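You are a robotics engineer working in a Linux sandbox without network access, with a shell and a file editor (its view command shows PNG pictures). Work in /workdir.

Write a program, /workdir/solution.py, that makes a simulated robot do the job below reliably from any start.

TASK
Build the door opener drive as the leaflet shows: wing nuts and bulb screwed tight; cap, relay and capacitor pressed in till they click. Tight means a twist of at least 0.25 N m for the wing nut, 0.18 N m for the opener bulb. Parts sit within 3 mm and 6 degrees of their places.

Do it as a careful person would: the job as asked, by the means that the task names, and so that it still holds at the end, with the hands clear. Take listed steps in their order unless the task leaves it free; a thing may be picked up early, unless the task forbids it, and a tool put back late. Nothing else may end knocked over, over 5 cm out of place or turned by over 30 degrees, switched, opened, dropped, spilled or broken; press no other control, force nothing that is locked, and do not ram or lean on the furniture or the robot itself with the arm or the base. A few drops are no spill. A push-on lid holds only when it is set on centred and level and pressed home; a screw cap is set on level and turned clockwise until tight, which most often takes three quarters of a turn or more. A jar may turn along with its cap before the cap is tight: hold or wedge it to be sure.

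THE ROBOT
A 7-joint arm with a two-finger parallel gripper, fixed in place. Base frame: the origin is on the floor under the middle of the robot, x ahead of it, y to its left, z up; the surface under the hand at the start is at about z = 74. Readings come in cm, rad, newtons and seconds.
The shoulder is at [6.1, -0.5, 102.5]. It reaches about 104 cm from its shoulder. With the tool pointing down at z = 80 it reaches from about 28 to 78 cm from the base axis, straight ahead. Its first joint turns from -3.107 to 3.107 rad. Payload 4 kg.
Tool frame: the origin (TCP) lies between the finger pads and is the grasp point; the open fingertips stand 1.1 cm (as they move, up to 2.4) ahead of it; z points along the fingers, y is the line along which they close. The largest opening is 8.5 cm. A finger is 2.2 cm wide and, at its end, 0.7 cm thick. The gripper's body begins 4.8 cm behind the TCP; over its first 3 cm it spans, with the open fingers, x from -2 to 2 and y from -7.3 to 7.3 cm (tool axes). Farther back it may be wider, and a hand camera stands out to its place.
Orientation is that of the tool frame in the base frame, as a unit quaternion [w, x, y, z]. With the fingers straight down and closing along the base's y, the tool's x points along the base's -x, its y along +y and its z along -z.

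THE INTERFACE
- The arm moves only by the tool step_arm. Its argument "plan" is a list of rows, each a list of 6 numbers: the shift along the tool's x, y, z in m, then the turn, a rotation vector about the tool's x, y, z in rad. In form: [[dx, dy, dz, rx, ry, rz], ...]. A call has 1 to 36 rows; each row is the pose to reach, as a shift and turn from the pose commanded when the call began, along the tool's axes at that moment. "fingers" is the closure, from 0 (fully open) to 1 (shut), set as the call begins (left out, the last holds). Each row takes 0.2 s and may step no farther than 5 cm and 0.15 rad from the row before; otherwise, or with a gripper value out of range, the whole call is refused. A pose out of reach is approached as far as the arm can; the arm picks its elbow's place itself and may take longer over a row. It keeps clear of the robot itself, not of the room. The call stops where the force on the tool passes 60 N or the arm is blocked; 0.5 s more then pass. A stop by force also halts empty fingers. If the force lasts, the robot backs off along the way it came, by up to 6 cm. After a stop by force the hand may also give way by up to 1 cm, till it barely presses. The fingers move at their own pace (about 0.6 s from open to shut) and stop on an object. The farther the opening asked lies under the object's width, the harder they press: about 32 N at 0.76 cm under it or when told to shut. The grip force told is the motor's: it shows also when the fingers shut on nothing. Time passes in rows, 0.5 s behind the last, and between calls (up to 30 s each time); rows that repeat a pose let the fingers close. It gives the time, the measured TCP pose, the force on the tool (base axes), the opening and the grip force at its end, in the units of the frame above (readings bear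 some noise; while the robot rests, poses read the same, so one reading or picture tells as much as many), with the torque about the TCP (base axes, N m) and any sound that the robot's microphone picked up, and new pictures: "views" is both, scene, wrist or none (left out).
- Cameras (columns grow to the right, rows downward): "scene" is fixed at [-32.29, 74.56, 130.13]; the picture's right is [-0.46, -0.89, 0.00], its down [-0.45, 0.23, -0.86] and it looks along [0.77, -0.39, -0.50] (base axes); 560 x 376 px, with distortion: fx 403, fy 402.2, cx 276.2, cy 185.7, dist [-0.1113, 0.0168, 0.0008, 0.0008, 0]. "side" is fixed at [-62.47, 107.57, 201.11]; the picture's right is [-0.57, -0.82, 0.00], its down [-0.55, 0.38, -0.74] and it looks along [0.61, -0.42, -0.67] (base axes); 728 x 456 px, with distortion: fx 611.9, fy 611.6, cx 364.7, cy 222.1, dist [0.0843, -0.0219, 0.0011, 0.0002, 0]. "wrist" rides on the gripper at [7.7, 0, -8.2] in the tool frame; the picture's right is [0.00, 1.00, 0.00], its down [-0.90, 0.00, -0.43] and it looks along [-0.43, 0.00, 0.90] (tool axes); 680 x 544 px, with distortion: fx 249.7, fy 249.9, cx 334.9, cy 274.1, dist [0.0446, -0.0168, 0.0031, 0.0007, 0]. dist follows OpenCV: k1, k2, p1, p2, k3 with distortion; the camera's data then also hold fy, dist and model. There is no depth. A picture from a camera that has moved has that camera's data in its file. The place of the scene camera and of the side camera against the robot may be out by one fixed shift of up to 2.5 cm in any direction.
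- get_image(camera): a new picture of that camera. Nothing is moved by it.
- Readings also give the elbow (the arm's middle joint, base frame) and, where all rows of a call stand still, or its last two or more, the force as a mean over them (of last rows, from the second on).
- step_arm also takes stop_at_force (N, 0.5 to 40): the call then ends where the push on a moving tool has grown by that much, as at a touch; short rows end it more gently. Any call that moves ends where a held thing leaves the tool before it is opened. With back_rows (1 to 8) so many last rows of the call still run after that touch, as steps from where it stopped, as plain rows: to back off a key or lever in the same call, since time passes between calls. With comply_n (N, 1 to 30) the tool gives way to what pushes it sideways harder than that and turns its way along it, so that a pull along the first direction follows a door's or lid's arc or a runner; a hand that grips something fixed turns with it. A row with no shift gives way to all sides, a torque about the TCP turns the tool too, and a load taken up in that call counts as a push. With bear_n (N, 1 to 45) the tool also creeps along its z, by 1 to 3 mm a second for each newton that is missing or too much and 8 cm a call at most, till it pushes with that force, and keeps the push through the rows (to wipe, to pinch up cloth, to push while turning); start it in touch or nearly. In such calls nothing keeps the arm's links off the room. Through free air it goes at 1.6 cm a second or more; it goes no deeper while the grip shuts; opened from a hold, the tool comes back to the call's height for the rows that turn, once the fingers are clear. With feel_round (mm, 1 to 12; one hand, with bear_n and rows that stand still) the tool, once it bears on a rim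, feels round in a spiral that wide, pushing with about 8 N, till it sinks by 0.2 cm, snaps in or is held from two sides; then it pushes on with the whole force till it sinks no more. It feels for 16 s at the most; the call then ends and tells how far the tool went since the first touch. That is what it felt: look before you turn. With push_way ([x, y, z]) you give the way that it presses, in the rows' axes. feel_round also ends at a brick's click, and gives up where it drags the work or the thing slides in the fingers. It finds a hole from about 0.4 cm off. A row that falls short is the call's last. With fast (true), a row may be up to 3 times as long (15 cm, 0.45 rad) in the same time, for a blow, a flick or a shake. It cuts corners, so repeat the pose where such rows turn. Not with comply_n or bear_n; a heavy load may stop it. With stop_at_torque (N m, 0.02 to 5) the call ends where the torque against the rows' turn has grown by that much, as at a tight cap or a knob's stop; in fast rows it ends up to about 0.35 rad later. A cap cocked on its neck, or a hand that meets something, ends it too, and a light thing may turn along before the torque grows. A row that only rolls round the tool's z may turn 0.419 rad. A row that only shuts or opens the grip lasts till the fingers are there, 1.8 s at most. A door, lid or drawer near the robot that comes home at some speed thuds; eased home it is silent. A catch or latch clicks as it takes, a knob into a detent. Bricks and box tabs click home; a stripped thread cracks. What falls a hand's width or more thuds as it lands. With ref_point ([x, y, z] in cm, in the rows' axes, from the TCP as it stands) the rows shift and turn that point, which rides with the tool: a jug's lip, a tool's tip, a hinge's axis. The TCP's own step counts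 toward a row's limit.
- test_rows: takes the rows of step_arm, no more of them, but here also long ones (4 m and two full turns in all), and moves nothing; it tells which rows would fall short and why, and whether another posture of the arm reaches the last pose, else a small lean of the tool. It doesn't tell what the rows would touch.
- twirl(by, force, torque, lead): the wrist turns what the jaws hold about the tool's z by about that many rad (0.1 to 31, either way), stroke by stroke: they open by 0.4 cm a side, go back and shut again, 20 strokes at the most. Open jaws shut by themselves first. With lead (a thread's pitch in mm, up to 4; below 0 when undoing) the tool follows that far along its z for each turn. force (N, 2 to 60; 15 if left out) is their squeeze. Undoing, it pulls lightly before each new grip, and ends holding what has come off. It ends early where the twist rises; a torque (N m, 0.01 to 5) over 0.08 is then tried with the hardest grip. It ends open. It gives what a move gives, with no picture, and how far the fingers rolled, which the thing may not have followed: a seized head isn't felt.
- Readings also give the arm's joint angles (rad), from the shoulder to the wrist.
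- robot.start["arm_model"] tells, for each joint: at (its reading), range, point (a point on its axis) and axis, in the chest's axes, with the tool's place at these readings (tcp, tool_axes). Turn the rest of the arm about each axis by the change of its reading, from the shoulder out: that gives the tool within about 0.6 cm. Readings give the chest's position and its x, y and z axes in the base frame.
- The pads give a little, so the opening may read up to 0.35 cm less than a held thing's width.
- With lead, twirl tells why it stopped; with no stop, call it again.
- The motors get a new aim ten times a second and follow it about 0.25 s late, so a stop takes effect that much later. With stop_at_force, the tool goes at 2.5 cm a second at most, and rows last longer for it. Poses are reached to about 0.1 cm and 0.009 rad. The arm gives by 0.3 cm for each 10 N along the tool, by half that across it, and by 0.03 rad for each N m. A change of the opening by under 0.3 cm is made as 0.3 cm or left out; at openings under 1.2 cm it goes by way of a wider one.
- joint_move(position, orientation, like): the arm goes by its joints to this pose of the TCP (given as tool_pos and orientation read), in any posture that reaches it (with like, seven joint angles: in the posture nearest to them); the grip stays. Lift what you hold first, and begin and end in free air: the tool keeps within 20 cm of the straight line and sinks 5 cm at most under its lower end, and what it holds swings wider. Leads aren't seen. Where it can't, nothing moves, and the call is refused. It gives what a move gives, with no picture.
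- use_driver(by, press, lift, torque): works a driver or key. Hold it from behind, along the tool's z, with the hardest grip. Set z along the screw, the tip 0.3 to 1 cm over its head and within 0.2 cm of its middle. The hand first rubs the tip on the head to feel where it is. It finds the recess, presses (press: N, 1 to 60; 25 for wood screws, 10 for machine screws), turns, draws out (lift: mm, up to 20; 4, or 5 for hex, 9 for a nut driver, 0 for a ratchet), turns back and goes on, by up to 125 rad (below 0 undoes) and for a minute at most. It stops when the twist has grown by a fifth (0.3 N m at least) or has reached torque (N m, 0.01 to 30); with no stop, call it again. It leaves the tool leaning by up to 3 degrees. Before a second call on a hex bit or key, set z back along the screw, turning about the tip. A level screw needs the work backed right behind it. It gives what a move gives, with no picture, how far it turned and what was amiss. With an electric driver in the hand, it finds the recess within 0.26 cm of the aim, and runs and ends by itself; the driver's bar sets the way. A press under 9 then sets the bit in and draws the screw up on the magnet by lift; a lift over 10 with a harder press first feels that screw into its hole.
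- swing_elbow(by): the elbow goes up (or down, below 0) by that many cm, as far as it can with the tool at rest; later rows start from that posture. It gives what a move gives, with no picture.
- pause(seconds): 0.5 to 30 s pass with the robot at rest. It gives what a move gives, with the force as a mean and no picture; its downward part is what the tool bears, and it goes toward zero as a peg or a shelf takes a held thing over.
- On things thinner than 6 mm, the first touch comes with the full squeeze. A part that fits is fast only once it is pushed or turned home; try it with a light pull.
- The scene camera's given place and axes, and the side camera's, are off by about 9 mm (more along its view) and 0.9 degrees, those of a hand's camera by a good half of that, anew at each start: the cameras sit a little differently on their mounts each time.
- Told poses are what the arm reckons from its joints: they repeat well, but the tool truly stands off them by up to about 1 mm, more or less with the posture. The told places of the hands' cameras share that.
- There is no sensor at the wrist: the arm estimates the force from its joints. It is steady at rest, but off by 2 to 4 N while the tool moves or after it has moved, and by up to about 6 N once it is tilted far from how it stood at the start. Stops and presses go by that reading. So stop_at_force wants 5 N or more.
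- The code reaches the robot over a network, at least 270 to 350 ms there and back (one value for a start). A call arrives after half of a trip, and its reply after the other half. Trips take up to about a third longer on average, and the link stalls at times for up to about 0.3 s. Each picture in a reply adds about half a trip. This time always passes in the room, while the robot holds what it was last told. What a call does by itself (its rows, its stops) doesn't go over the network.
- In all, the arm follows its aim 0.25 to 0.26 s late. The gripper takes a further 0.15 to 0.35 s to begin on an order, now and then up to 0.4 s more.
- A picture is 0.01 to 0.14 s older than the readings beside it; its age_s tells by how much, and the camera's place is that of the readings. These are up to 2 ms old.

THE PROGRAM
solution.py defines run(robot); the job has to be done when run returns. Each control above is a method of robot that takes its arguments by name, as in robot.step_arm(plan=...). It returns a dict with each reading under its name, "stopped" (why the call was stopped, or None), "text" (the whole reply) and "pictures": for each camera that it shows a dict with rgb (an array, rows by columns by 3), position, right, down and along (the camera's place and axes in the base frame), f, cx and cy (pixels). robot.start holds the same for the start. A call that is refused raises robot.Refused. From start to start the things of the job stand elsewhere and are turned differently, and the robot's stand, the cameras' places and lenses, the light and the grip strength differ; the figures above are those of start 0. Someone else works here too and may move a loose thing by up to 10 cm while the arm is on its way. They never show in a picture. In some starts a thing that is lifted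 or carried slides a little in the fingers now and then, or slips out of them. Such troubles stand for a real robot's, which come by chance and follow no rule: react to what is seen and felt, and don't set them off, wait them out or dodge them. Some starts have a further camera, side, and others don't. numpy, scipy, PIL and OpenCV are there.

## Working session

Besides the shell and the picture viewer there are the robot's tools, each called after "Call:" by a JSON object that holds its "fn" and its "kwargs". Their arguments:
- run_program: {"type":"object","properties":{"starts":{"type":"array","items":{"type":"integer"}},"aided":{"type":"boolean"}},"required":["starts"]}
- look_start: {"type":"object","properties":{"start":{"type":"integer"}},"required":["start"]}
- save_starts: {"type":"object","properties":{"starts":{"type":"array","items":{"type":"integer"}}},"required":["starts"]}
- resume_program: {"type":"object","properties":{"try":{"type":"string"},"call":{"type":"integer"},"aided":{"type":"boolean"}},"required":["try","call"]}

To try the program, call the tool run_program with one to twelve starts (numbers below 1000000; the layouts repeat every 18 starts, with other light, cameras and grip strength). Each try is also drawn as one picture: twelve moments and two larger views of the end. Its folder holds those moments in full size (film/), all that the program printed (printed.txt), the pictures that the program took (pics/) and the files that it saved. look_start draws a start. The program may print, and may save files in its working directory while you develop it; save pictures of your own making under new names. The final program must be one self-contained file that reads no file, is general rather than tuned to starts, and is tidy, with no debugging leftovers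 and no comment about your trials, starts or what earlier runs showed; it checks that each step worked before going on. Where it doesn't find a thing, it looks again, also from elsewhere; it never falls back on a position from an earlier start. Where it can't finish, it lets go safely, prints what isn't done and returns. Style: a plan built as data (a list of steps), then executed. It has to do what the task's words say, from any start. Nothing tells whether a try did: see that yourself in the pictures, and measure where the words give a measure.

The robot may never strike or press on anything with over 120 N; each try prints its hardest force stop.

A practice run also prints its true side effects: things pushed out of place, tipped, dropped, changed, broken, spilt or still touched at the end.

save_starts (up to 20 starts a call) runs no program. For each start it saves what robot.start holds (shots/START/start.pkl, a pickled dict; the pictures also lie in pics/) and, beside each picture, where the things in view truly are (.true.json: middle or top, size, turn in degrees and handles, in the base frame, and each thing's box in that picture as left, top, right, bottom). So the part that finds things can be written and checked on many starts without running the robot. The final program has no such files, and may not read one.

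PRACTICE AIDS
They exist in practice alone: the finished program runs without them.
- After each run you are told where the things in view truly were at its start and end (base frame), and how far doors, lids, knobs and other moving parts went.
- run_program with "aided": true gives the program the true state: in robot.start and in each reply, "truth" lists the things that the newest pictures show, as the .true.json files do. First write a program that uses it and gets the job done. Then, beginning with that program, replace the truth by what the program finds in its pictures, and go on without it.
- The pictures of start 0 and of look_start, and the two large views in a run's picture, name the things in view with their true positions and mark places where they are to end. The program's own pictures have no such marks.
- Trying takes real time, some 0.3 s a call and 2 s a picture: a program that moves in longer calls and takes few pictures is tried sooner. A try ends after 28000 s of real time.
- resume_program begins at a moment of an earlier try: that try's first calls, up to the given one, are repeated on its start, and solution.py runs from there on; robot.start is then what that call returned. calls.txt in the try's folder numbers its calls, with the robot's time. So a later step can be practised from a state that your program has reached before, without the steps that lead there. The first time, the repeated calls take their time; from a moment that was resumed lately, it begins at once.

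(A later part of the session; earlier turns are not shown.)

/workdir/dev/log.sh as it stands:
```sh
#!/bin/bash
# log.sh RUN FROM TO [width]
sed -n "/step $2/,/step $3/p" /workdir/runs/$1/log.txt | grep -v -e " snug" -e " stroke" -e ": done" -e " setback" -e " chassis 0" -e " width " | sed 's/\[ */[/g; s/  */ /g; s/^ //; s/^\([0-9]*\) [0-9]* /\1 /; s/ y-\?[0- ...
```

Call:
{"fn": "run_program", "kwargs": {"starts": [60,61,62,63], "aided": true}}

```text
start 60: the program ran to its end; ended at 1624 s after 591 calls; force stops 0; side effects: none; picture: runs/049_start60/film.png
truly, at the start (base frame, cm): flanged bearing middle [20.4, 52.0, 75.0], turned 19.0 degrees; flanged bearing middle [23.1, 58.1, 75.0], turned -53.0 degrees; drive shaft middle [30.8, 66.1, 80.4], turned -45.0 degrees; nylon gear middle [47.1, 56.5, 75.6], turned 68.0 degrees; shaft spacer middle [29.1, 58.6, 74.6], turned -38.0 degrees; bearing bridge middle [17.3, 70.4, 75.3], turned 45.0 degrees; chain sprocket middle [60.0, 45.8, 74.8], turned 107.0 degrees; control board middle [77.7, 10.4, 74.8], turned -169.0 degrees; wing nut middle [81.6, 37.9, 75.0], turned -94.0 degrees; wing nut middle [57.4, 18.5, 75.0], turned -153.0 degrees; shaft cap middle [73.7, 0.1, 74.8], turned -36.0 degrees; motor capacitor middle [42.2, 18.2, 75.7], turned -159.0 degrees; motor relay middle [66.0, 37.4, 75.5], turned 103.0 degrees; opener bulb middle [60.8, 5.8, 75.9], turned -132.0 degrees; opener chassis middle [41.0, 41.0, 78.6], turned -45.0 degrees
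truly, at the end (base frame, cm): flanged bearing middle [38.6, 40.8, 75.8], turned -75.0 degrees; flanged bearing middle [38.6, 40.9, 82.4], turned -162.0 degrees; drive shaft middle [38.7, 40.8, 80.4], turned 135.0 degrees; nylon gear middle [38.7, 40.8, 78.5], turned -163.0 degrees; shaft spacer middle [38.7, 40.8, 80.7], turned 145.0 degrees; bearing bridge middle [38.6, 40.8, 82.2], turned -45.0 degrees; chain sprocket middle [38.6, 40.9, 84.3], turned 129.0 degrees; control board middle [77.7, 10.4, 74.8], turned -169.0 degrees; wing nut middle [42.8, 36.7, 83.6], turned -125.0 degrees; wing nut middle [34.6, 44.9, 83.6], turned -95.0 degrees; shaft cap middle [38.7, 40.9, 86.0], turned 150.0 degrees; motor capacitor middle [42.2, 18.2, 75.7], turned -159.0 degrees; motor relay middle [66.0, 37.4, 75.5], turned 103.0 degrees; opener bulb middle [60.8, 5.8, 75.9], turned -132.0 degrees; opener chassis middle [41.0, 41.0, 78.6], turned -45.0 degrees; leaflet middle [61.6, 68.9, 87.3], turned -55.0 degrees
upper bearing: test drop
sprocket: test drop
cap: test drop
calls 590 pics 115 clock 1623.4 real 1221 MB 426

start 61: the program ran to its end; ended at 3251 s after 1001 calls; force stops 0; side effects: none; picture: runs/049_start61/film.png
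truly, at the start (base frame, cm): flanged bearing middle [34.2, 27.5, 75.0], turned -98.0 degrees; flanged bearing middle [33.4, 19.6, 75.0], turned -141.0 degrees; drive shaft middle [30.7, 66.1, 80.4], turned -45.0 degrees; nylon gear middle [17.1, 41.9, 75.6], turned -76.0 degrees; shaft spacer middle [29.9, 73.0, 74.6], turned 133.0 degrees; bearing bridge middle [17.3, 70.4, 75.3], turned 45.0 degrees; chain sprocket middle [43.2, 16.8, 74.8], turned 86.0 degrees; control board middle [57.4, 23.2, 74.8], turned 110.0 degrees; wing nut middle [72.3, 31.3, 75.0], turned 56.0 degrees; wing nut middle [47.5, 7.9, 75.0], turned 168.0 degrees; shaft cap middle [63.5, 17.2, 74.8], turned 54.0 degrees; motor capacitor middle [53.8, 3.4, 75.7], turned -85.0 degrees; motor relay middle [59.7, 11.3, 75.5], turned 167.0 degrees; opener bulb middle [83.2, 34.8, 75.9], turned -127.0 degrees; opener chassis middle [41.0, 41.0, 78.6], turned -45.0 degrees
truly, at the end (base frame, cm): flanged bearing middle [38.8, 40.9, 82.4], turned -93.0 degrees; flanged bearing middle [38.7, 40.9, 75.8], turned 129.0 degrees; drive shaft middle [38.8, 40.9, 80.3], turned 151.0 degrees; nylon gear middle [38.8, 40.9, 78.5], turned -154.0 degrees; shaft spacer middle [38.8, 40.9, 80.7], turned 104.0 degrees; bearing bridge middle [38.7, 40.9, 82.2], turned -45.0 degrees; chain sprocket middle [38.8, 40.9, 84.3], turned -89.0 degrees; control board middle [57.4, 23.2, 74.8], turned 110.0 degrees; wing nut middle [42.8, 36.8, 83.6], turned -83.0 degrees; wing nut middle [34.6, 44.9, 83.6], turned -4.0 degrees; shaft cap middle [38.8, 40.9, 86.0], turned -61.0 degrees; motor capacitor middle [53.8, 3.4, 75.7], turned -85.0 degrees; motor relay middle [59.7, 11.3, 75.5], turned 167.0 degrees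; opener bulb middle [83.2, 34.8, 75.9], turned -127.0 degrees; opener chassis middle [41.1, 41.1, 78.6], turned -45.0 degrees; leaflet middle [61.7, 60.1, 87.3], turned -34.0 degrees
upper bearing: test drop
upper bearing: the bearing is caught on something
upper bearing: the part has slipped out of the fingers
sprocket: test drop
sprocket: the fingers closed to 1.59 cm instead of 2.40 cm
sprocket: the sprocket is not where it was thought to be
sprocket: the part has slipped out of the fingers
cap: test drop
cap: the cap is caught on something
calls 1000 pics 204 clock 3250.6 real 3387 MB 440

start 62: the program ran to its end; ended at 2412 s after 814 calls; force stops 0; side effects: none; picture: runs/049_start62/film.png
truly, at the start (base frame, cm): flanged bearing middle [33.4, 71.9, 75.0], turned 180.0 degrees; flanged bearing middle [35.9, 19.8, 75.0], turned -16.0 degrees; drive shaft middle [30.7, 59.1, 80.4], turned -45.0 degrees; nylon gear middle [12.8, 38.2, 75.6], turned -90.0 degrees; shaft spacer middle [15.1, 51.4, 74.6], turned 9.0 degrees; bearing bridge middle [17.3, 63.3, 75.3], turned 45.0 degrees; chain sprocket middle [66.9, -12.2, 74.8], turned -152.0 degrees; control board middle [62.0, 4.0, 74.8], turned -58.0 degrees; wing nut middle [76.8, 29.6, 75.0], turned -103.0 degrees; wing nut middle [70.7, 0.8, 75.0], turned -135.0 degrees; shaft cap middle [64.2, 14.3, 74.8], turned -137.0 degrees; motor capacitor middle [57.6, 19.0, 75.7], turned 34.0 degrees; motor relay middle [64.9, 29.6, 75.5], turned -143.0 degrees; opener bulb middle [42.7, 9.1, 75.9], turned 142.0 degrees; opener chassis middle [41.0, 34.0, 78.6], turned -45.0 degrees
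truly, at the end (base frame, cm): flanged bearing middle [38.7, 33.8, 82.4], turned 59.0 degrees; flanged bearing middle [38.6, 33.7, 75.8], turned -99.0 degrees; drive shaft middle [38.7, 33.8, 80.4], turned 77.0 degrees; nylon gear middle [38.7, 33.8, 78.5], turned -163.0 degrees; shaft spacer middle [38.7, 33.8, 80.7], turned -111.0 degrees; bearing bridge middle [38.7, 33.7, 82.2], turned -45.0 degrees; chain sprocket middle [42.2, 26.6, 75.2], turned 141.0 degrees; control board middle [62.0, 4.0, 74.8], turned -58.0 degrees; wing nut middle [42.8, 29.7, 83.6], turned -31.0 degrees; wing nut middle [34.6, 37.9, 83.6], turned 155.0 degrees; shaft cap middle [64.2, 14.3, 74.8], turned -137.0 degrees; motor capacitor middle [57.6, 19.0, 75.7], turned 34.0 degrees; motor relay middle [64.9, 29.6, 75.5], turned -143.0 degrees; opener bulb middle [42.7, 9.1, 75.9], turned 142.0 degrees
gear: the part has slipped out of the fingers
upper bearing: test drop
upper bearing: the bearing is caught on something
sprocket: test drop
sprocket: the sprocket is caught on something
sprocket: the fingers closed to 4.03 cm instead of 2.40 cm
sprocket: the sprocket cannot be found
sprocket: the sprocket cannot be found
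calls 813 pics 187 clock 2411.7 real 2108 MB 489

start 63: the program ran to its end; ended at 4172 s after 1107 calls; force stops 0; side effects: none; picture: runs/049_start63/film.png
truly, at the start (base frame, cm): flanged bearing middle [17.3, 81.8, 75.0], turned 160.0 degrees; flanged bearing middle [2.8, 54.3, 75.0], turned 108.0 degrees; drive shaft middle [23.7, 66.1, 80.4], turned -45.0 degrees; nylon gear middle [11.0, 50.1, 75.6], turned -64.0 degrees; shaft spacer middle [18.8, 36.4, 74.6], turned 137.0 degrees; bearing bridge middle [10.3, 70.2, 75.3], turned 52.0 degrees; chain sprocket middle [51.7, 22.6, 74.8], turned -141.0 degrees; control board middle [81.4, 36.2, 74.8], turned 78.0 degrees; wing nut middle [59.2, -2.1, 75.0], turned 9.0 degrees; wing nut middle [44.0, 15.3, 75.0], turned 135.0 degrees; shaft cap middle [71.1, 9.1, 74.8], turned 132.0 degrees; motor capacitor middle [43.9, 6.4, 75.7], turned -44.0 degrees; motor relay middle [28.1, 25.8, 75.5], turned 86.0 degrees; opener bulb middle [45.7, 50.2, 75.9], turned -177.0 degrees; opener chassis middle [33.9, 41.0, 78.6], turned -45.0 degrees
truly, at the end (base frame, cm): flanged bearing middle [31.6, 40.8, 82.4], turned 78.0 degrees; flanged bearing middle [31.6, 40.8, 75.8], turned -123.0 degrees; drive shaft middle [31.6, 40.7, 80.4], turned -52.0 degrees; nylon gear middle [31.6, 40.7, 78.5], turned 135.0 degrees; shaft spacer middle [31.6, 40.7, 80.7], turned -4.0 degrees; bearing bridge middle [31.6, 40.7, 82.2], turned -45.0 degrees; chain sprocket middle [31.5, 40.8, 84.3], turned 68.0 degrees; control board middle [81.4, 36.2, 74.8], turned 78.0 degrees; wing nut middle [35.7, 36.7, 83.6], turned 76.0 degrees; wing nut middle [27.5, 44.9, 83.6], turned -11.0 degrees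; shaft cap middle [8.9, 51.9, 74.8], turned -69.0 degrees; motor capacitor middle [43.9, 6.4, 75.7], turned -44.0 degrees; motor relay middle [28.1, 25.8, 75.5], turned 86.0 degrees; opener bulb middle [45.7, 50.2, 75.9], turned -177.0 degrees; opener chassis middle [33.9, 41.0, 78.6], turned -45.0 degrees
left wing nut: the fingers closed to 0.00 cm instead of 0.39 cm
upper bearing: the part has slipped out of the fingers
upper bearing: the part has slipped out of the fingers
upper bearing: the part has slipped out of the fingers
sprocket: test drop
cap: test drop
cap: the part has slipped out of the fingers
cap: the cap cannot be brought into the right grasp
cap: the cap cannot be brought into the right grasp
cap: the cap cannot be brought into the right grasp
calls 1105 pics 213 clock 4172.1 real 3468 MB 449
```

```bash
cd /workdir; python dev/drops.py 049 | grep DROP
```

```text
Traceback (most recent call last):
  File "/workdir/dev/drops.py", line 16, in <module>
    cur.append(f"{w[2][0]}{w[4]}"+(f"({float(m[1]):.0f}/{m[3]} e{e:.1f})" if m and(e>0.3 or abs(float(m[1])-int(m[3]))>4 or int(m[3])>4) else '')+(f"p{p[1]}" if p and (float(w[4])<.55 or (e or 0)>.3) else ''))
                                                                                                                                                                        ~~~~~^^^^^^
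ValueError: could not convert string to float: 'seat'
```

```bash
cd /workdir; cat solution.py; dev/log.sh 049_start63 cap zzz 150 | head -60
```

```text
RESUME=None; STOP=None
SEED=4; TIMES=1; MODES=['hover']; DROP="bearing sprocket cap".split(); BUT=['lower bearing']
exec(open('/workdir/dev/live.py').read())
589 step cap
593 sight cap 0.78 <[71.12 9.15 74.78] tilt0.0 yaw1 err[0.02 0.05 -0.02] t0> pic117
593 carry w1.76 0>0 c0.1 open3.8/3.8 seat=True
601 load 0.57 <[31.7 40.99 88.87] tilt1.2 yaw-45 err[-0. -0.01 -0.03] t0> pic118 [0.06 0.07 -0.01] [-0. 1.1 0.1]
602 DROP hover [0.21 0.71 3.81]
604 PRINT cap: test drop
616 find at seat 0.18 <[31.63 40.87 86.3 ] tilt0.3 yaw-45 err[-7.37 -3.63 11.1 ] t180> pic121 [0.18 0.14] [-0. 0.05 0.33]
639 inspect cap 0.77 <[38.97 44.56 75.17] tilt180.0 yaw-7 err[-0.03 0.06 -0.03] t180> pic128 [0.73 0.6 0.58 0.77 0.77 0.59 0.58 0.77]
643 sight cap 0.76 <[38.96 44.56 75.17] tilt180.0 yaw-2 err[-0.04 0.06 -0.03] t180> pic129
643 carry w1.7373482964513278 0>None c1.1 open2.4/0.0 seat=False
663 inspect cap 0.75 <[8.75 51.88 74.77] tilt180.0 yaw-163 err[0.05 -0.02 -0.03] t180> pic132 [0.7 0.53 0.52 0.75 0.75]
667 sight cap 0.77 <[8.77 51.91 74.77] tilt180.0 yaw-162 err[0.07 0.01 -0.03] t180> pic133
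667 carry w1.7574735620063042 0>None c1.0 open3.8/0.0 seat=False
686 inspect cap 0.74 <[8.83 51.87 74.77] tilt180.0 yaw4 err[0.03 -0.03 -0.03] t180> pic136 [0.7 0.54 0.54 0.74 0.74]
690 sight cap 0.77 <[8.84 51.88 74.77] tilt180.0 yaw3 err[0.04 -0.02 -0.03] t180> pic137
690 carry w1.7573416240976445 0>None c0.9 open3.8/0.0 seat=False
696 >> the held thing left the tool; the commanded pose is now the measured one
696 PRINT cap: the part has slipped out of the fingers
708 find on table 0.79 <[8.88 51.83 74.77] tilt180.0 yaw-3 err[-0.02 0.03 -0.03] t180> [0.79]
717 inspect cap 0.75 <[8.88 51.85 74.77] tilt180.0 yaw4 err[-0.02 0.05 -0.03] t180> pic143 [0.7 0.53 0.55 0.75 0.75]
721 sight cap 0.77 <[8.89 51.87 74.77] tilt180.0 yaw-1 err[-0.01 0.07 -0.03] t180> pic144
721 carry w1.7351598952255198 0>None c1.0 open3.7/0.0 seat=False
740 inspect cap 0.74 <[8.93 51.78 74.77] tilt180.0 yaw4 err[0.03 0.08 -0.03] t180> pic147 [0.69 0.52 0.55 0.74 0.74]
744 sight cap 0.76 <[8.93 51.78 74.77] tilt180.0 yaw6 err[0.03 0.08 -0.03] t180> pic148
744 carry w1.7489442752474111 0>None c0.8 open3.7/0.0 seat=False
763 inspect cap 0.75 <[8.86 51.76 74.77] tilt180.0 yaw7 err[0.06 0.06 -0.03] t180> pic151 [0.71 0.53 0.54 0.75 0.75]
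767 sight cap 0.76 <[8.83 51.75 74.77] tilt180.0 yaw9 err[0.03 0.05 -0.03] t180> pic152
767 carry w1.749535845526591 0>None c1.0 open3.7/0.0 seat=False
786 inspect cap 0.76 <[8.96 51.81 74.77] tilt180.0 yaw3 err[0.06 0.01 -0.03] t180> pic155 [0.71 0.51 0.54 0.76 0.76]
790 sight cap 0.76 <[8.96 51.81 74.77] tilt180.0 yaw2 err[0.06 0.01 -0.03] t180> pic156
790 carry w1.7585793536448007 0>None c1.0 open3.8/0.0 seat=False
808 inspect cap 0.72 <[8.84 51.72 74.77] tilt180.0 yaw3 err[0.04 0.02 -0.03] t180> pic159 [0.68 0.52 0.54 0.72 0.72]
812 sight cap 0.77 <[8.85 51.75 74.77] tilt180.0 yaw3 err[0.05 0.05 -0.03] t180> pic160
812 carry w1.7578843952612968 0>None c0.9 open3.8/0.0 seat=False
831 inspect cap 0.73 <[8.78 51.92 74.77] tilt180.0 yaw-91 err[-0.02 0.02 -0.03] t180> pic163 [0.68 0.49 0.53 0.73 0.73]
831 PRINT cap: the cap cannot be brought into the right grasp
837 sight cap 0.75 <[8.77 51.91 74.77] tilt180.0 yaw-87 err[-0.03 0.01 -0.03] t180> pic164
837 carry w1.7581008991691522 0>None c1.1 open3.8/0.0 seat=False
855 inspect cap 0.75 <[8.87 51.85 74.77] tilt180.0 yaw4 err[-0.03 0.05 -0.03] t180> pic167 [0.7 0.53 0.54 0.75 0.74]
859 sight cap 0.77 <[8.89 51.84 74.77] tilt180.0 yaw5 err[-0.01 0.04 -0.03] t180> pic168
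863 sight cap 0.77 <[8.89 51.84 74.77] tilt180.0 yaw3 err[-0.01 0.04 -0.03] t180> pic169
867 sight cap 0.78 <[8.89 51.85 74.77] tilt180.0 yaw3 err[-0.01 0.05 -0.03] t180> pic170
867 carry w1.7582455409087263 0>None c0.9 open3.8/0.0 seat=False
886 inspect cap 0.74 <[8.92 51.75 74.77] tilt180.0 yaw-1 err[0.02 0.05 -0.03] t180> pic173 [0.7 0.52 0.54 0.74 0.74]
890 sight cap 0.77 <[8.93 51.79 74.77] tilt180.0 yaw-6 err[0.03 0.09 -0.03] t180> pic174
894 sight cap 0.77 <[8.93 51.75 74.77] tilt180.0 yaw-3 err[0.03 0.05 -0.03] t180> pic175
898 sight cap 0.77 <[8.91 51.78 74.77] tilt180.0 yaw-5 err[0.01 0.08 -0.03] t180> pic176
898 carry w1.7527549801125575 0>None c0.9 open3.8/0.0 seat=False
917 inspect cap 0.74 <[8.83 51.78 74.77] tilt180.0 yaw0 err[0.03 -0.02 -0.03] t180> pic179 [0.69 0.53 0.55 0.74 0.74]
921 sight cap 0.77 <[8.83 51.8 74.77] tilt180.0 yaw4 err[0.03 -0. -0.03] t180> pic180
921 carry w1.7559966165963996 0>None c0.9 open3.8/0.0 seat=False
941 inspect cap 0.73 <[8.94 51.89 74.77] tilt180.0 yaw178 err[0.04 -0.01 -0.03] t180> pic183 [0.68 0.53 0.54 0.73 0.73]
945 sight cap 0.76 <[8.94 51.88 74.77] tilt180.0 yaw177 err[0.04 -0.02 -0.03] t180> pic184
945 carry w1.7394219810070561 0>None c0.9 open3.7/0.0 seat=False
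963 inspect cap 0.71 <[9. 51.82 74.77] tilt180.0 yaw-180 err[-0. 0.02 -0.03] t180> pic187 [0.67 0.55 0.54 0.7 0.71]
963 PRINT cap: the cap cannot be brought into the right grasp
969 sight cap 0.77 <[8.98 51.86 74.77] tilt180.0 yaw177 err[-0.02 0.06 -0.03] t180> pic188
973 sight cap 0.76 <[8.97 51.86 74.77] tilt180.0 yaw178 err[-0.03 0.06 -0.03] t180> pic189
977 sight cap 0.77 <[8.98 51.84 74.77] tilt180.0 yaw-180 err[-0.02 0.04 -0.03] t180> pic190
977 carry w1.7302358320706588 0>None c1.1 open3.7/0.0 seat=False
```

```bash
cd /workdir && dev/log.sh 049_start62 "upper bearing" zzz 165 | head -70; echo ======; dev/log.sh 049_start63 "upper bearing" sprocket 150 | head -50
```

```text
364 step upper bearing
368 sight bearing 0.83 <[33.4 71.8 75.03] tilt0.0 yaw11 err[0. -0.1 0.03] t0> pic70
368 carry w2.72 15>15 c1.7 open4.7/4.7 seat=True
377 load 0.64 <[38.6 33.72 89.1 ] tilt1.6 yaw-135 err[0. -0.08 -0. ] t0> pic71 [0.01 0.04 0.04] [-0.2 -1.6 0.3]
378 DROP hover [-1.17 -0.27 7.46]
380 PRINT upper bearing: test drop
392 find at seat 0.27 <[38.61 33.77 87.43] tilt0.4 yaw-47 err[2.31 -1.63 3.83] t180> pic74 [0.27 0.22] [-0.05 0.01 5.07]
413 inspect bearing 0.68 <[36.28 35.35 83.59] tilt177.7 yaw123 err[-0.02 -0.05 -0.01] t180> pic81 [0.63 -0.35 -0.54 -0.44 -0.49 0.68 -0.02 -0.07 0.01 -0.08]
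418 sight bearing 0.72 <[36.26 35.35 83.59] tilt177.7 yaw121 err[-0.04 -0.05 -0.01] t180> pic82
424 sight bearing 0.72 <[36.32 35.39 83.59] tilt177.7 yaw122 err[0.02 -0.01 -0.01] t180> pic83
424 carry w2.72 75>33 c9.7 open4.7/4.7 seat=False
431 PRINT upper bearing: the bearing is caught on something
442 find at seat 0.26 <[38.63 33.75 86.6 ] tilt0.3 yaw-46 err[2.23 -1.65 3. ] t180> pic86 [0.26 0.22] [-0.02 0.02 4.24]
463 inspect bearing 0.68 <[36.37 35.39 83.59] tilt178.9 yaw-117 err[-0.03 -0.01 -0.01] t180> pic93 [0.63 -0.37 -0.35 -0.5 -0.55 0.68 0.01 -0.01 0.01 -0.08]
469 sight bearing 0.70 <[36.41 35.45 83.59] tilt178.9 yaw-117 err[0.01 0.05 -0.01] t180> pic94
469 carry w2.72 76>33 c13.6 open4.7/4.7 seat=False
475 REFUSED joint_move it found no way there; nothing moved
492 inspect bearing 0.67 <[21.54 50.34 75.25] tilt72.0 yaw0 err[0.04 -0.06 0.05] t71> pic97 [0.65 0.42 0.67 0.49 0.46 0.67]
498 sight bearing 0.67 <[21.48 50.24 75.25] tilt72.0 yaw0 err[-0.02 -0.16 0.05] t71> pic98
498 carry w2.72 50>22 c4.7 open4.7/4.7 seat=True
508 load 0.66 <[38.49 33.68 89.02] tilt1.6 yaw-135 err[-0.01 -0.02 0.02] t1> pic99 [-0.04 -0.04 0.07] [0.3 -1.6 -0.4]
510 lowered 1.29 STOP [-2. 1.1 0.4] False
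511 >> stopped in row 4: it sank and bears again, or is held from two sides; the commanded pose is now the measured one
511 felt 0.14 [0.09 -0.09] stopped in row 4: it sank and bears again, or is held from two sides; the commanded pose is now the measured one
512 lowered 0.14 STOP [-0.5 2.1 1.4] False
515 shaft <[38.65 33.74 80.36] tilt0.8 yaw141 err[-0.05 0.04 -0.04] t1>
515 fitted upper bearing 0.66 <[38.68 33.73 82.42] tilt0.9 yaw-137 err[-0.02 0.03 0.02] t0> pic100 [0.05 -0.01 0.07]
515 RECOVERED true[0.1 -0. 0. ]t0 true[0. -0.1 -6.6]t0
515 step sprocket
531 sight sprocket 0.70 <[66.92 -12.15 74.79] tilt0.0 yaw88 err[0.02 0.05 -0.01] t0> pic105
531 carry w2.4 0>0 c0.1 open4.4/4.4 seat=True
539 load 0.40 <[38.77 33.69 88.73] tilt2.3 yaw142 err[0.27 -0.01 0.43] t1> pic106 [0.25 -0.03 0.08] [0. -2.2 -0.4]
540 DROP hover [-0.82 1.04 5.88]
541 >> heard: thud
542 PRINT sprocket: test drop
554 find at seat 0.16 <[38.55 33.71 85.78] tilt0.4 yaw142 err[-2.75 7.21 10.58] t180> pic109 [0.16 0.14] [-0.01 0.06 1.55]
576 inspect sprocket 0.39 <[41.35 26.44 75.19] tilt180.0 yaw24 err[0.05 -0.06 -0.01] t180> pic116 [0.35 0.37 0.38 0.37 0.37 0.35 0.34 0.39]
580 sight sprocket 0.40 <[41.29 26.46 75.19] tilt180.0 yaw24 err[-0.01 -0.04 -0.01] t180> pic117
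580 carry w4.0 23>29 c2.6 open6.0/6.0 seat=False
587 PRINT sprocket: the sprocket is caught on something
598 find at seat 0.18 <[38.58 33.75 86.69] tilt0.2 yaw142 err[-3.72 7.25 11.49] t180> pic120 [0.18 0.14] [-0.02 0.02 2.46]
620 inspect sprocket 0.38 <[42.03 25.44 75.19] tilt0.0 yaw77 err[-0.27 -1.06 -0.01] t180> pic127 [0.32 0.38 0.34 0.35 0.35 0.38 0.36 0.35]
624 sight sprocket 0.49 <[42.3 26.96 75.19] tilt0.0 yaw140 err[0. 0.46 -0.01] t180> pic128
624 carry w2.4 15>15 c2.1 open4.4/4.4 seat=True
628 PRINT sprocket: the fingers closed to 4.03 cm instead of 2.40 cm
640 find at seat 0.16 <[38.52 33.75 85.74] tilt0.6 yaw144 err[-3.68 7.15 10.54] t180> pic131 [0.16 0.11] [0.02 0.02 1.51]
662 inspect sprocket 0.36 <[42.19 25.62 75.82] tilt128.0 yaw174 err[-0.01 -0.98 0.62] t180> pic138 [0.32 0.36 0.36 0.35 0.34 0.36 0.35 0.35]
671 find on table 0.29 <[59.16 8.31 75.42] tilt128.0 yaw-154 err[16.96 -18.29 0.22] t180> [0.29 0.13 0.13 0.2 ]
694 find on table 0.27 <[33.1 59.83 75.42] tilt128.0 yaw-25 err[-9.1 33.23 0.22] t180> [0.18 0.25 0.19 0.27]
709 find on table 0.33 <[32.96 60.48 75.42] tilt128.0 yaw-36 err[-9.24 33.88 0.22] t180> [0.14 0.28 0.33 0.19]
719 inspect sprocket 0.32 <[33.31 60.49 75.42] tilt128.0 yaw-48 err[-8.89 33.89 0.22] t180> pic157 [0.23 0.31 0.32 0.25 0.27]
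719 PRINT sprocket: the sprocket cannot be found
730 find at seat 0.15 <[38.6 33.76 85.18] tilt0.2 yaw140 err[-3.6 7.16 9.98] t180> pic160 [0.15 0.09] [-0.02 -0.02 0.95]
752 inspect sprocket 0.34 <[40.84 26.98 75.82] tilt128.0 yaw69 err[-1.36 0.38 0.62] t180> pic167 [0.31 0.38 0.34 0.35 0.35 0.36 0.34 0.35]
761 find on table 0.32 <[59.95 8.85 75.42] tilt128.0 yaw-155 err[17.75 -17.75 0.22] t180> [0.32 0.14 0.12 0.16]
771 inspect sprocket 0.16 <[59.81 8.91 75.77] tilt115.8 yaw26 err[17.61 -17.69 0.57] t180> pic173 [0.16 0.07 0.09 0.01 0.03]
794 find on table 0.26 <[65.74 25.84 74.79] tilt180.0 yaw91 err[23.54 -0.76 -0.41] t180> [0.15 0.26 0.29 0.2 ]
809 find on table 0.28 <[65.65 24.82 75.42] tilt128.0 yaw-66 err[23.45 -1.78 0.22] t180> [0.13 0.28 0.27 0.17]
809 PRINT sprocket: the sprocket cannot be found
811 FAILED sprocket the sprocket has failed 5 times
======
335 step upper bearing
339 sight bearing 0.90 <[17.3 81.8 75.03] tilt0.0 yaw5 err[-0. 0. 0.03] t0> pic66
339 carry w2.72 22>22 c2.8 open4.7/4.7 seat=False
358 inspect bearing 0.81 <[9.32 52.27 75.03] tilt0.0 yaw-0 err[0.02 0.07 0.03] t0> pic69 [0.76 0.81 0.47 0.46 0.37 0.81]
362 sight bearing 0.85 <[9.34 52.24 75.03] tilt0.0 yaw-0 err[0.04 0.04 0.03] t0> pic70
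362 carry w2.72 0>0 c0.5 open4.7/4.7 seat=True
368 >> heard: thud
369 >> the held thing left the tool; the commanded pose is now the measured one
369 PRINT upper bearing: the part has slipped out of the fingers
381 find on table 0.74 <[8.52 56.82 75.02] tilt180.0 yaw2 err[0.02 0.02 0.02] t180> [0.74]
391 inspect bearing 0.71 <[8.52 56.84 75.02] tilt180.0 yaw2 err[0.02 0.04 0.02] t180> pic76 [0.67 0.45 0.43 0.41 0.71 0.71]
398 sight bearing 0.75 <[8.51 56.8 75.02] tilt180.0 yaw2 err[0.01 -0. 0.02] t180> pic77
398 carry w1.96 68>23 c6.9 open4.0/4.0 seat=False
420 inspect bearing 0.71 <[9.46 52.71 75.25] tilt72.0 yaw-11 err[-0.04 0.01 0.05] t71> pic80 [0.68 0.45 0.71 0.55 0.51 0.54]
425 sight bearing 0.78 <[9.44 52.61 75.25] tilt72.0 yaw-10 err[-0.06 -0.09 0.05] t71> pic81
425 carry w2.72 34>38 c4.6 open4.7/4.7 seat=False
433 >> the held thing left the tool; the commanded pose is now the measured one
433 PRINT upper bearing: the part has slipped out of the fingers
445 find on table 0.73 <[2.46 55.81 75.25] tilt72.0 yaw-2 err[-0.04 0.01 -0.05] t71> [0.73]
456 inspect bearing 0.72 <[2.46 55.82 75.25] tilt72.0 yaw-4 err[-0.04 0.02 -0.05] t71> pic87 [0.68 0.43 0.72 0.56 0.47 0.72]
460 sight bearing 0.78 <[2.46 55.77 75.25] tilt72.0 yaw-3 err[-0.04 -0.03 -0.05] t71> pic88
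460 carry w2.72 34>38 c4.4 open4.7/4.7 seat=False
465 REFUSED joint_move it found no way there; nothing moved
467 >> the held thing left the tool; the commanded pose is now the measured one
467 PRINT upper bearing: the part has slipped out of the fingers
479 find on table 0.85 <[-4.91 57.41 75.03] tilt0.0 yaw1 err[-0.01 0.01 0.03] t0> [0.85]
489 inspect bearing 0.79 <[-4.9 57.4 75.03] tilt0.0 yaw-6 err[-0. 0. 0.03] t0> pic94 [0.76 0.79 0.48 0.49 0.39 0.79]
494 sight bearing 0.87 <[-4.93 57.42 75.03] tilt0.0 yaw-7 err[-0.03 0.02 0.03] t0> pic95
494 carry w2.72 0>0 c1.0 open4.7/4.7 seat=True
503 load 0.69 <[31.64 40.9 89.21] tilt0.9 yaw-165 err[0.04 -0. 0.01] t0> pic96 [0.08 0.02 -0.04] [0.1 -0.9 0.1]
505 lowered 0.11 None [0.3 -0.6 7.4] False
508 shaft <[31.63 40.86 80.37] tilt0.2 yaw-97 err[0.03 0.06 0.07] t0>
508 fitted upper bearing 0.67 <[31.59 40.82 82.4 ] tilt0.2 yaw-164 err[-0.01 0.02 0. ] t0> pic97 [-0.01 -0. 0.05]
508 RECOVERED true[0. -0. 0.]t0 true[0. -0. -6.6]t0
508 step sprocket
```

```bash
cd /workdir; wc -l src/*.py; cat src/cc_kinds.py
```

```text
   112 src/a_geometry.py
   111 src/b_hand.py
   238 src/c_shape.py
    96 src/cc_kinds.py
   228 src/d_view.py
   381 src/e_search.py
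    72 src/f_arm.py
    96 src/g_room.py
   297 src/h_grasp.py
   436 src/i_bench.py
    59 src/k_plan.py
   381 src/l_builder.py
  2507 total


# ------------------------------------------------------------------------------- the kinds of things

# How far a first guess may be off, as shifts along and turns about x, y and z.
FLAT = (1, 1, 0, 0, 0, 0.2)  # for a thing that stands on the table
SLID = (1, 1, 0, 0, 0, 0.02)  # for one whose turn is known better than its place
LEVEL = (1, 1, 0.5, 0.01, 0.01, 0.2)  # for one that stands on something else
LOOSE = (1, 1, 0.5, 0.15, 0.15, 0.2)  # for one that may lean on something
FREE = (1, 1, 1, 0.2, 0.2, 0.2)  # for one that may lie any way
UNSURE = (1, 1, 1, 0.02, 0.02, 0.2)  # for one that is seen before the camera is calibrated
STANDING = (0.15, 0.15, 0.05, 0.02, 0.02, 0)  # for one that stands in a hole, about its foot
SEATED = (0.05, 0.05, 0.1, 0.02, 0.02, 0.1)  # for one that has been set in
IN_HAND = (0.15, 0.03, 0.1, 0.01, 0.03, 0.02)  # for one in the fingers, in the tool's axes
BALL_IN_HAND = (0.15, 0.03, 0.1, 0.04, 0.04, 0.04)  # for one that the fingers do not set straight


def tipped(*degrees):
    """For each tilt about a thing's x, the direction in the thing that then points up."""
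    return tuple((0.0, sin(radians(tilt)), cos(radians(tilt))) for tilt in degrees)


@dataclass(frozen=True)
class Grip:
    """A place on a thing's z axis where the pads may hold it."""
    width: float
    height: float
    depth: float  # how far the fingertips should pass that place
    sides: int = 24  # the number of directions in which the jaws may close there
    turned: tuple = (0, 0, 0)  # takes the thing's y to the first of them
    slide: float = 0.7  # how far the pads' middles may be off the place
    play: float = 0.35  # by how much the jaws may close farther than the width


@dataclass
class Kind:
    """How a kind of thing is found and held."""
    material: str  # the colour that gives it away
    size: float  # of a blob of that colour
    height: float  # of that blob
    rests: tuple  # the directions in it that may point up, the usual one first
    grips: tuple = ()  # those to fit it with
    other_grips: tuple = ()  # those that only serve to move it about
    folds: int = 0  # how many ways it fits in a turn about its z; 0 if it is round
    yaws: int = 24  # how many ways of facing are tried in a full turn
    spread: tuple = FLAT
    least: float = 0.5  # the least merit of a match that is believed
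    clarity: float = 0.45  # how much of its outline a close view usually shows
    rights: tuple = (0, 17)  # tilts, in degrees, from which it falls back onto its foot
    steady: int = 4  # how many of its rests are steady enough to put it down in

    @property
    def look_alikes(self):
        """The materials that may be taken for its own."""
        return [self.material, "hole", *ALIKE.get(self.material, [])]

    def facings(self, up):
        """The turns about the vertical that look different."""
        if abs(up[2]) < 0.999:
            return circle(self.yaws)
        return circle(self.yaws)[:self.yaws // self.folds if self.folds else 1]


KEYED = ("gear", "sprocket")  # these sit on the shaft's hexagon
LIKE_ENDED = ("spacer", "bridge", "relay")  # these look the same upside down
ACROSS, ENDWISE = (0, 0, pi / 2), (pi / 2, 0, 0)

KINDS = {
    "jig": Kind("wood", 7, 0.8, tipped(0), folds=1, yaws=48),
    "stand": Kind("wood", 5, 4.5, tipped(0), folds=4),
    "shaft": Kind("steel", 3, 1.0, tipped(90, 0), (Grip(1.14, 9.6, 1.1, 6), Grip(1.25, 8.0, 0.35, 6, ACROSS)),
                  (Grip(1.25, 6.0, 0.25, 36),), folds=6, yaws=48, clarity=0.5, rights=(), steady=1),
    "bridge": Kind("steel", 5, 1.3, tipped(0, 90), (Grip(3.56, 0.4, 0.75, 2),), folds=2, yaws=48, spread=LEVEL,
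                   least=0.6, clarity=0.7, rights=(0, 17, 62, -62), steady=1),
    "board": Kind("green", 7, 1.5, ((-0.088, 0.992, -0.092), *tipped(-84, 65, 0)),
                  (Grip(6.05, 6.55, 0.4, 2, ACROSS, 1.05),), (Grip(6.97, 3.485, 0.4, 2, ENDWISE),),
                  folds=1, spread=LOOSE, least=0.62, clarity=0.7, rights=(), steady=2),
    "gear": Kind("white", 6, 2.0, tipped(0, 90, 180), (Grip(2.58, 2.75, 0.55),), (Grip(6.3, 1.0, 0.7),),
                 folds=6, yaws=36, clarity=0.5),
    "bulb": Kind("white", 4.5, 2.6, tipped(80), (Grip(4.5, 6.1, 1.1),), (Grip(4.5, 6.1, 1.1, 2, (0.4, 0, 0)),),
                 clarity=0.7, rights=()),
    "capacitor": Kind("yellow", 3, 2.6, tipped(90, 0, 180), (Grip(3.4, 4.5, 1.1),), (Grip(6.2, 3.1, 0.9, 2, ENDWISE),),
                      clarity=0.65, rights=(0,)),
    "relay": Kind("blue", 3, 2.4, tipped(0, 90), (Grip(2.78, 2.1, 0.8, 4),), (Grip(2.78, 1.5, 0.8, 4),), folds=4,
                  clarity=0.65),
    "cap": Kind("red", 2, 1.3, tipped(0, 90, 180), (Grip(1.76, 1.0, 0.55),), clarity=0.6),
    "bearing": Kind("bronze", 2.7, 1.8, tipped(0, 72, 90, 180), (Grip(2.72, 1.75, 0.36),),
                    (Grip(2.72, 1.6, 0.7), Grip(1.96, 0.5, 0.45)), clarity=0.68),
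    "sprocket": Kind("black", 3.5, 0.8, tipped(0, 128, 180), (Grip(2.4, 1.2, 0.5),), (Grip(4.0, 0.25, 0.5),),
                     folds=3, yaws=36, least=0.44, rights=(0, 17, 34)),
    "spacer": Kind("black", 2.2, 1.0, tipped(0, 90), (Grip(2.2, 0.75, 0.53),), least=0.44, clarity=0.4,
                   rights=(0, 17, 34)),
    "nut": Kind("steel", 2.2, 1.0, tipped(0, 121, 180, 90), (Grip(0.39, 1.55, 0.45, 2),),
                (Grip(3.76, 1.35, 0.6, 2, ACROSS), Grip(1.78, 0.45, 0.3, 2)), folds=2, clarity=0.4,
                rights=(0, 17, 34, 44), steady=3),
}
```

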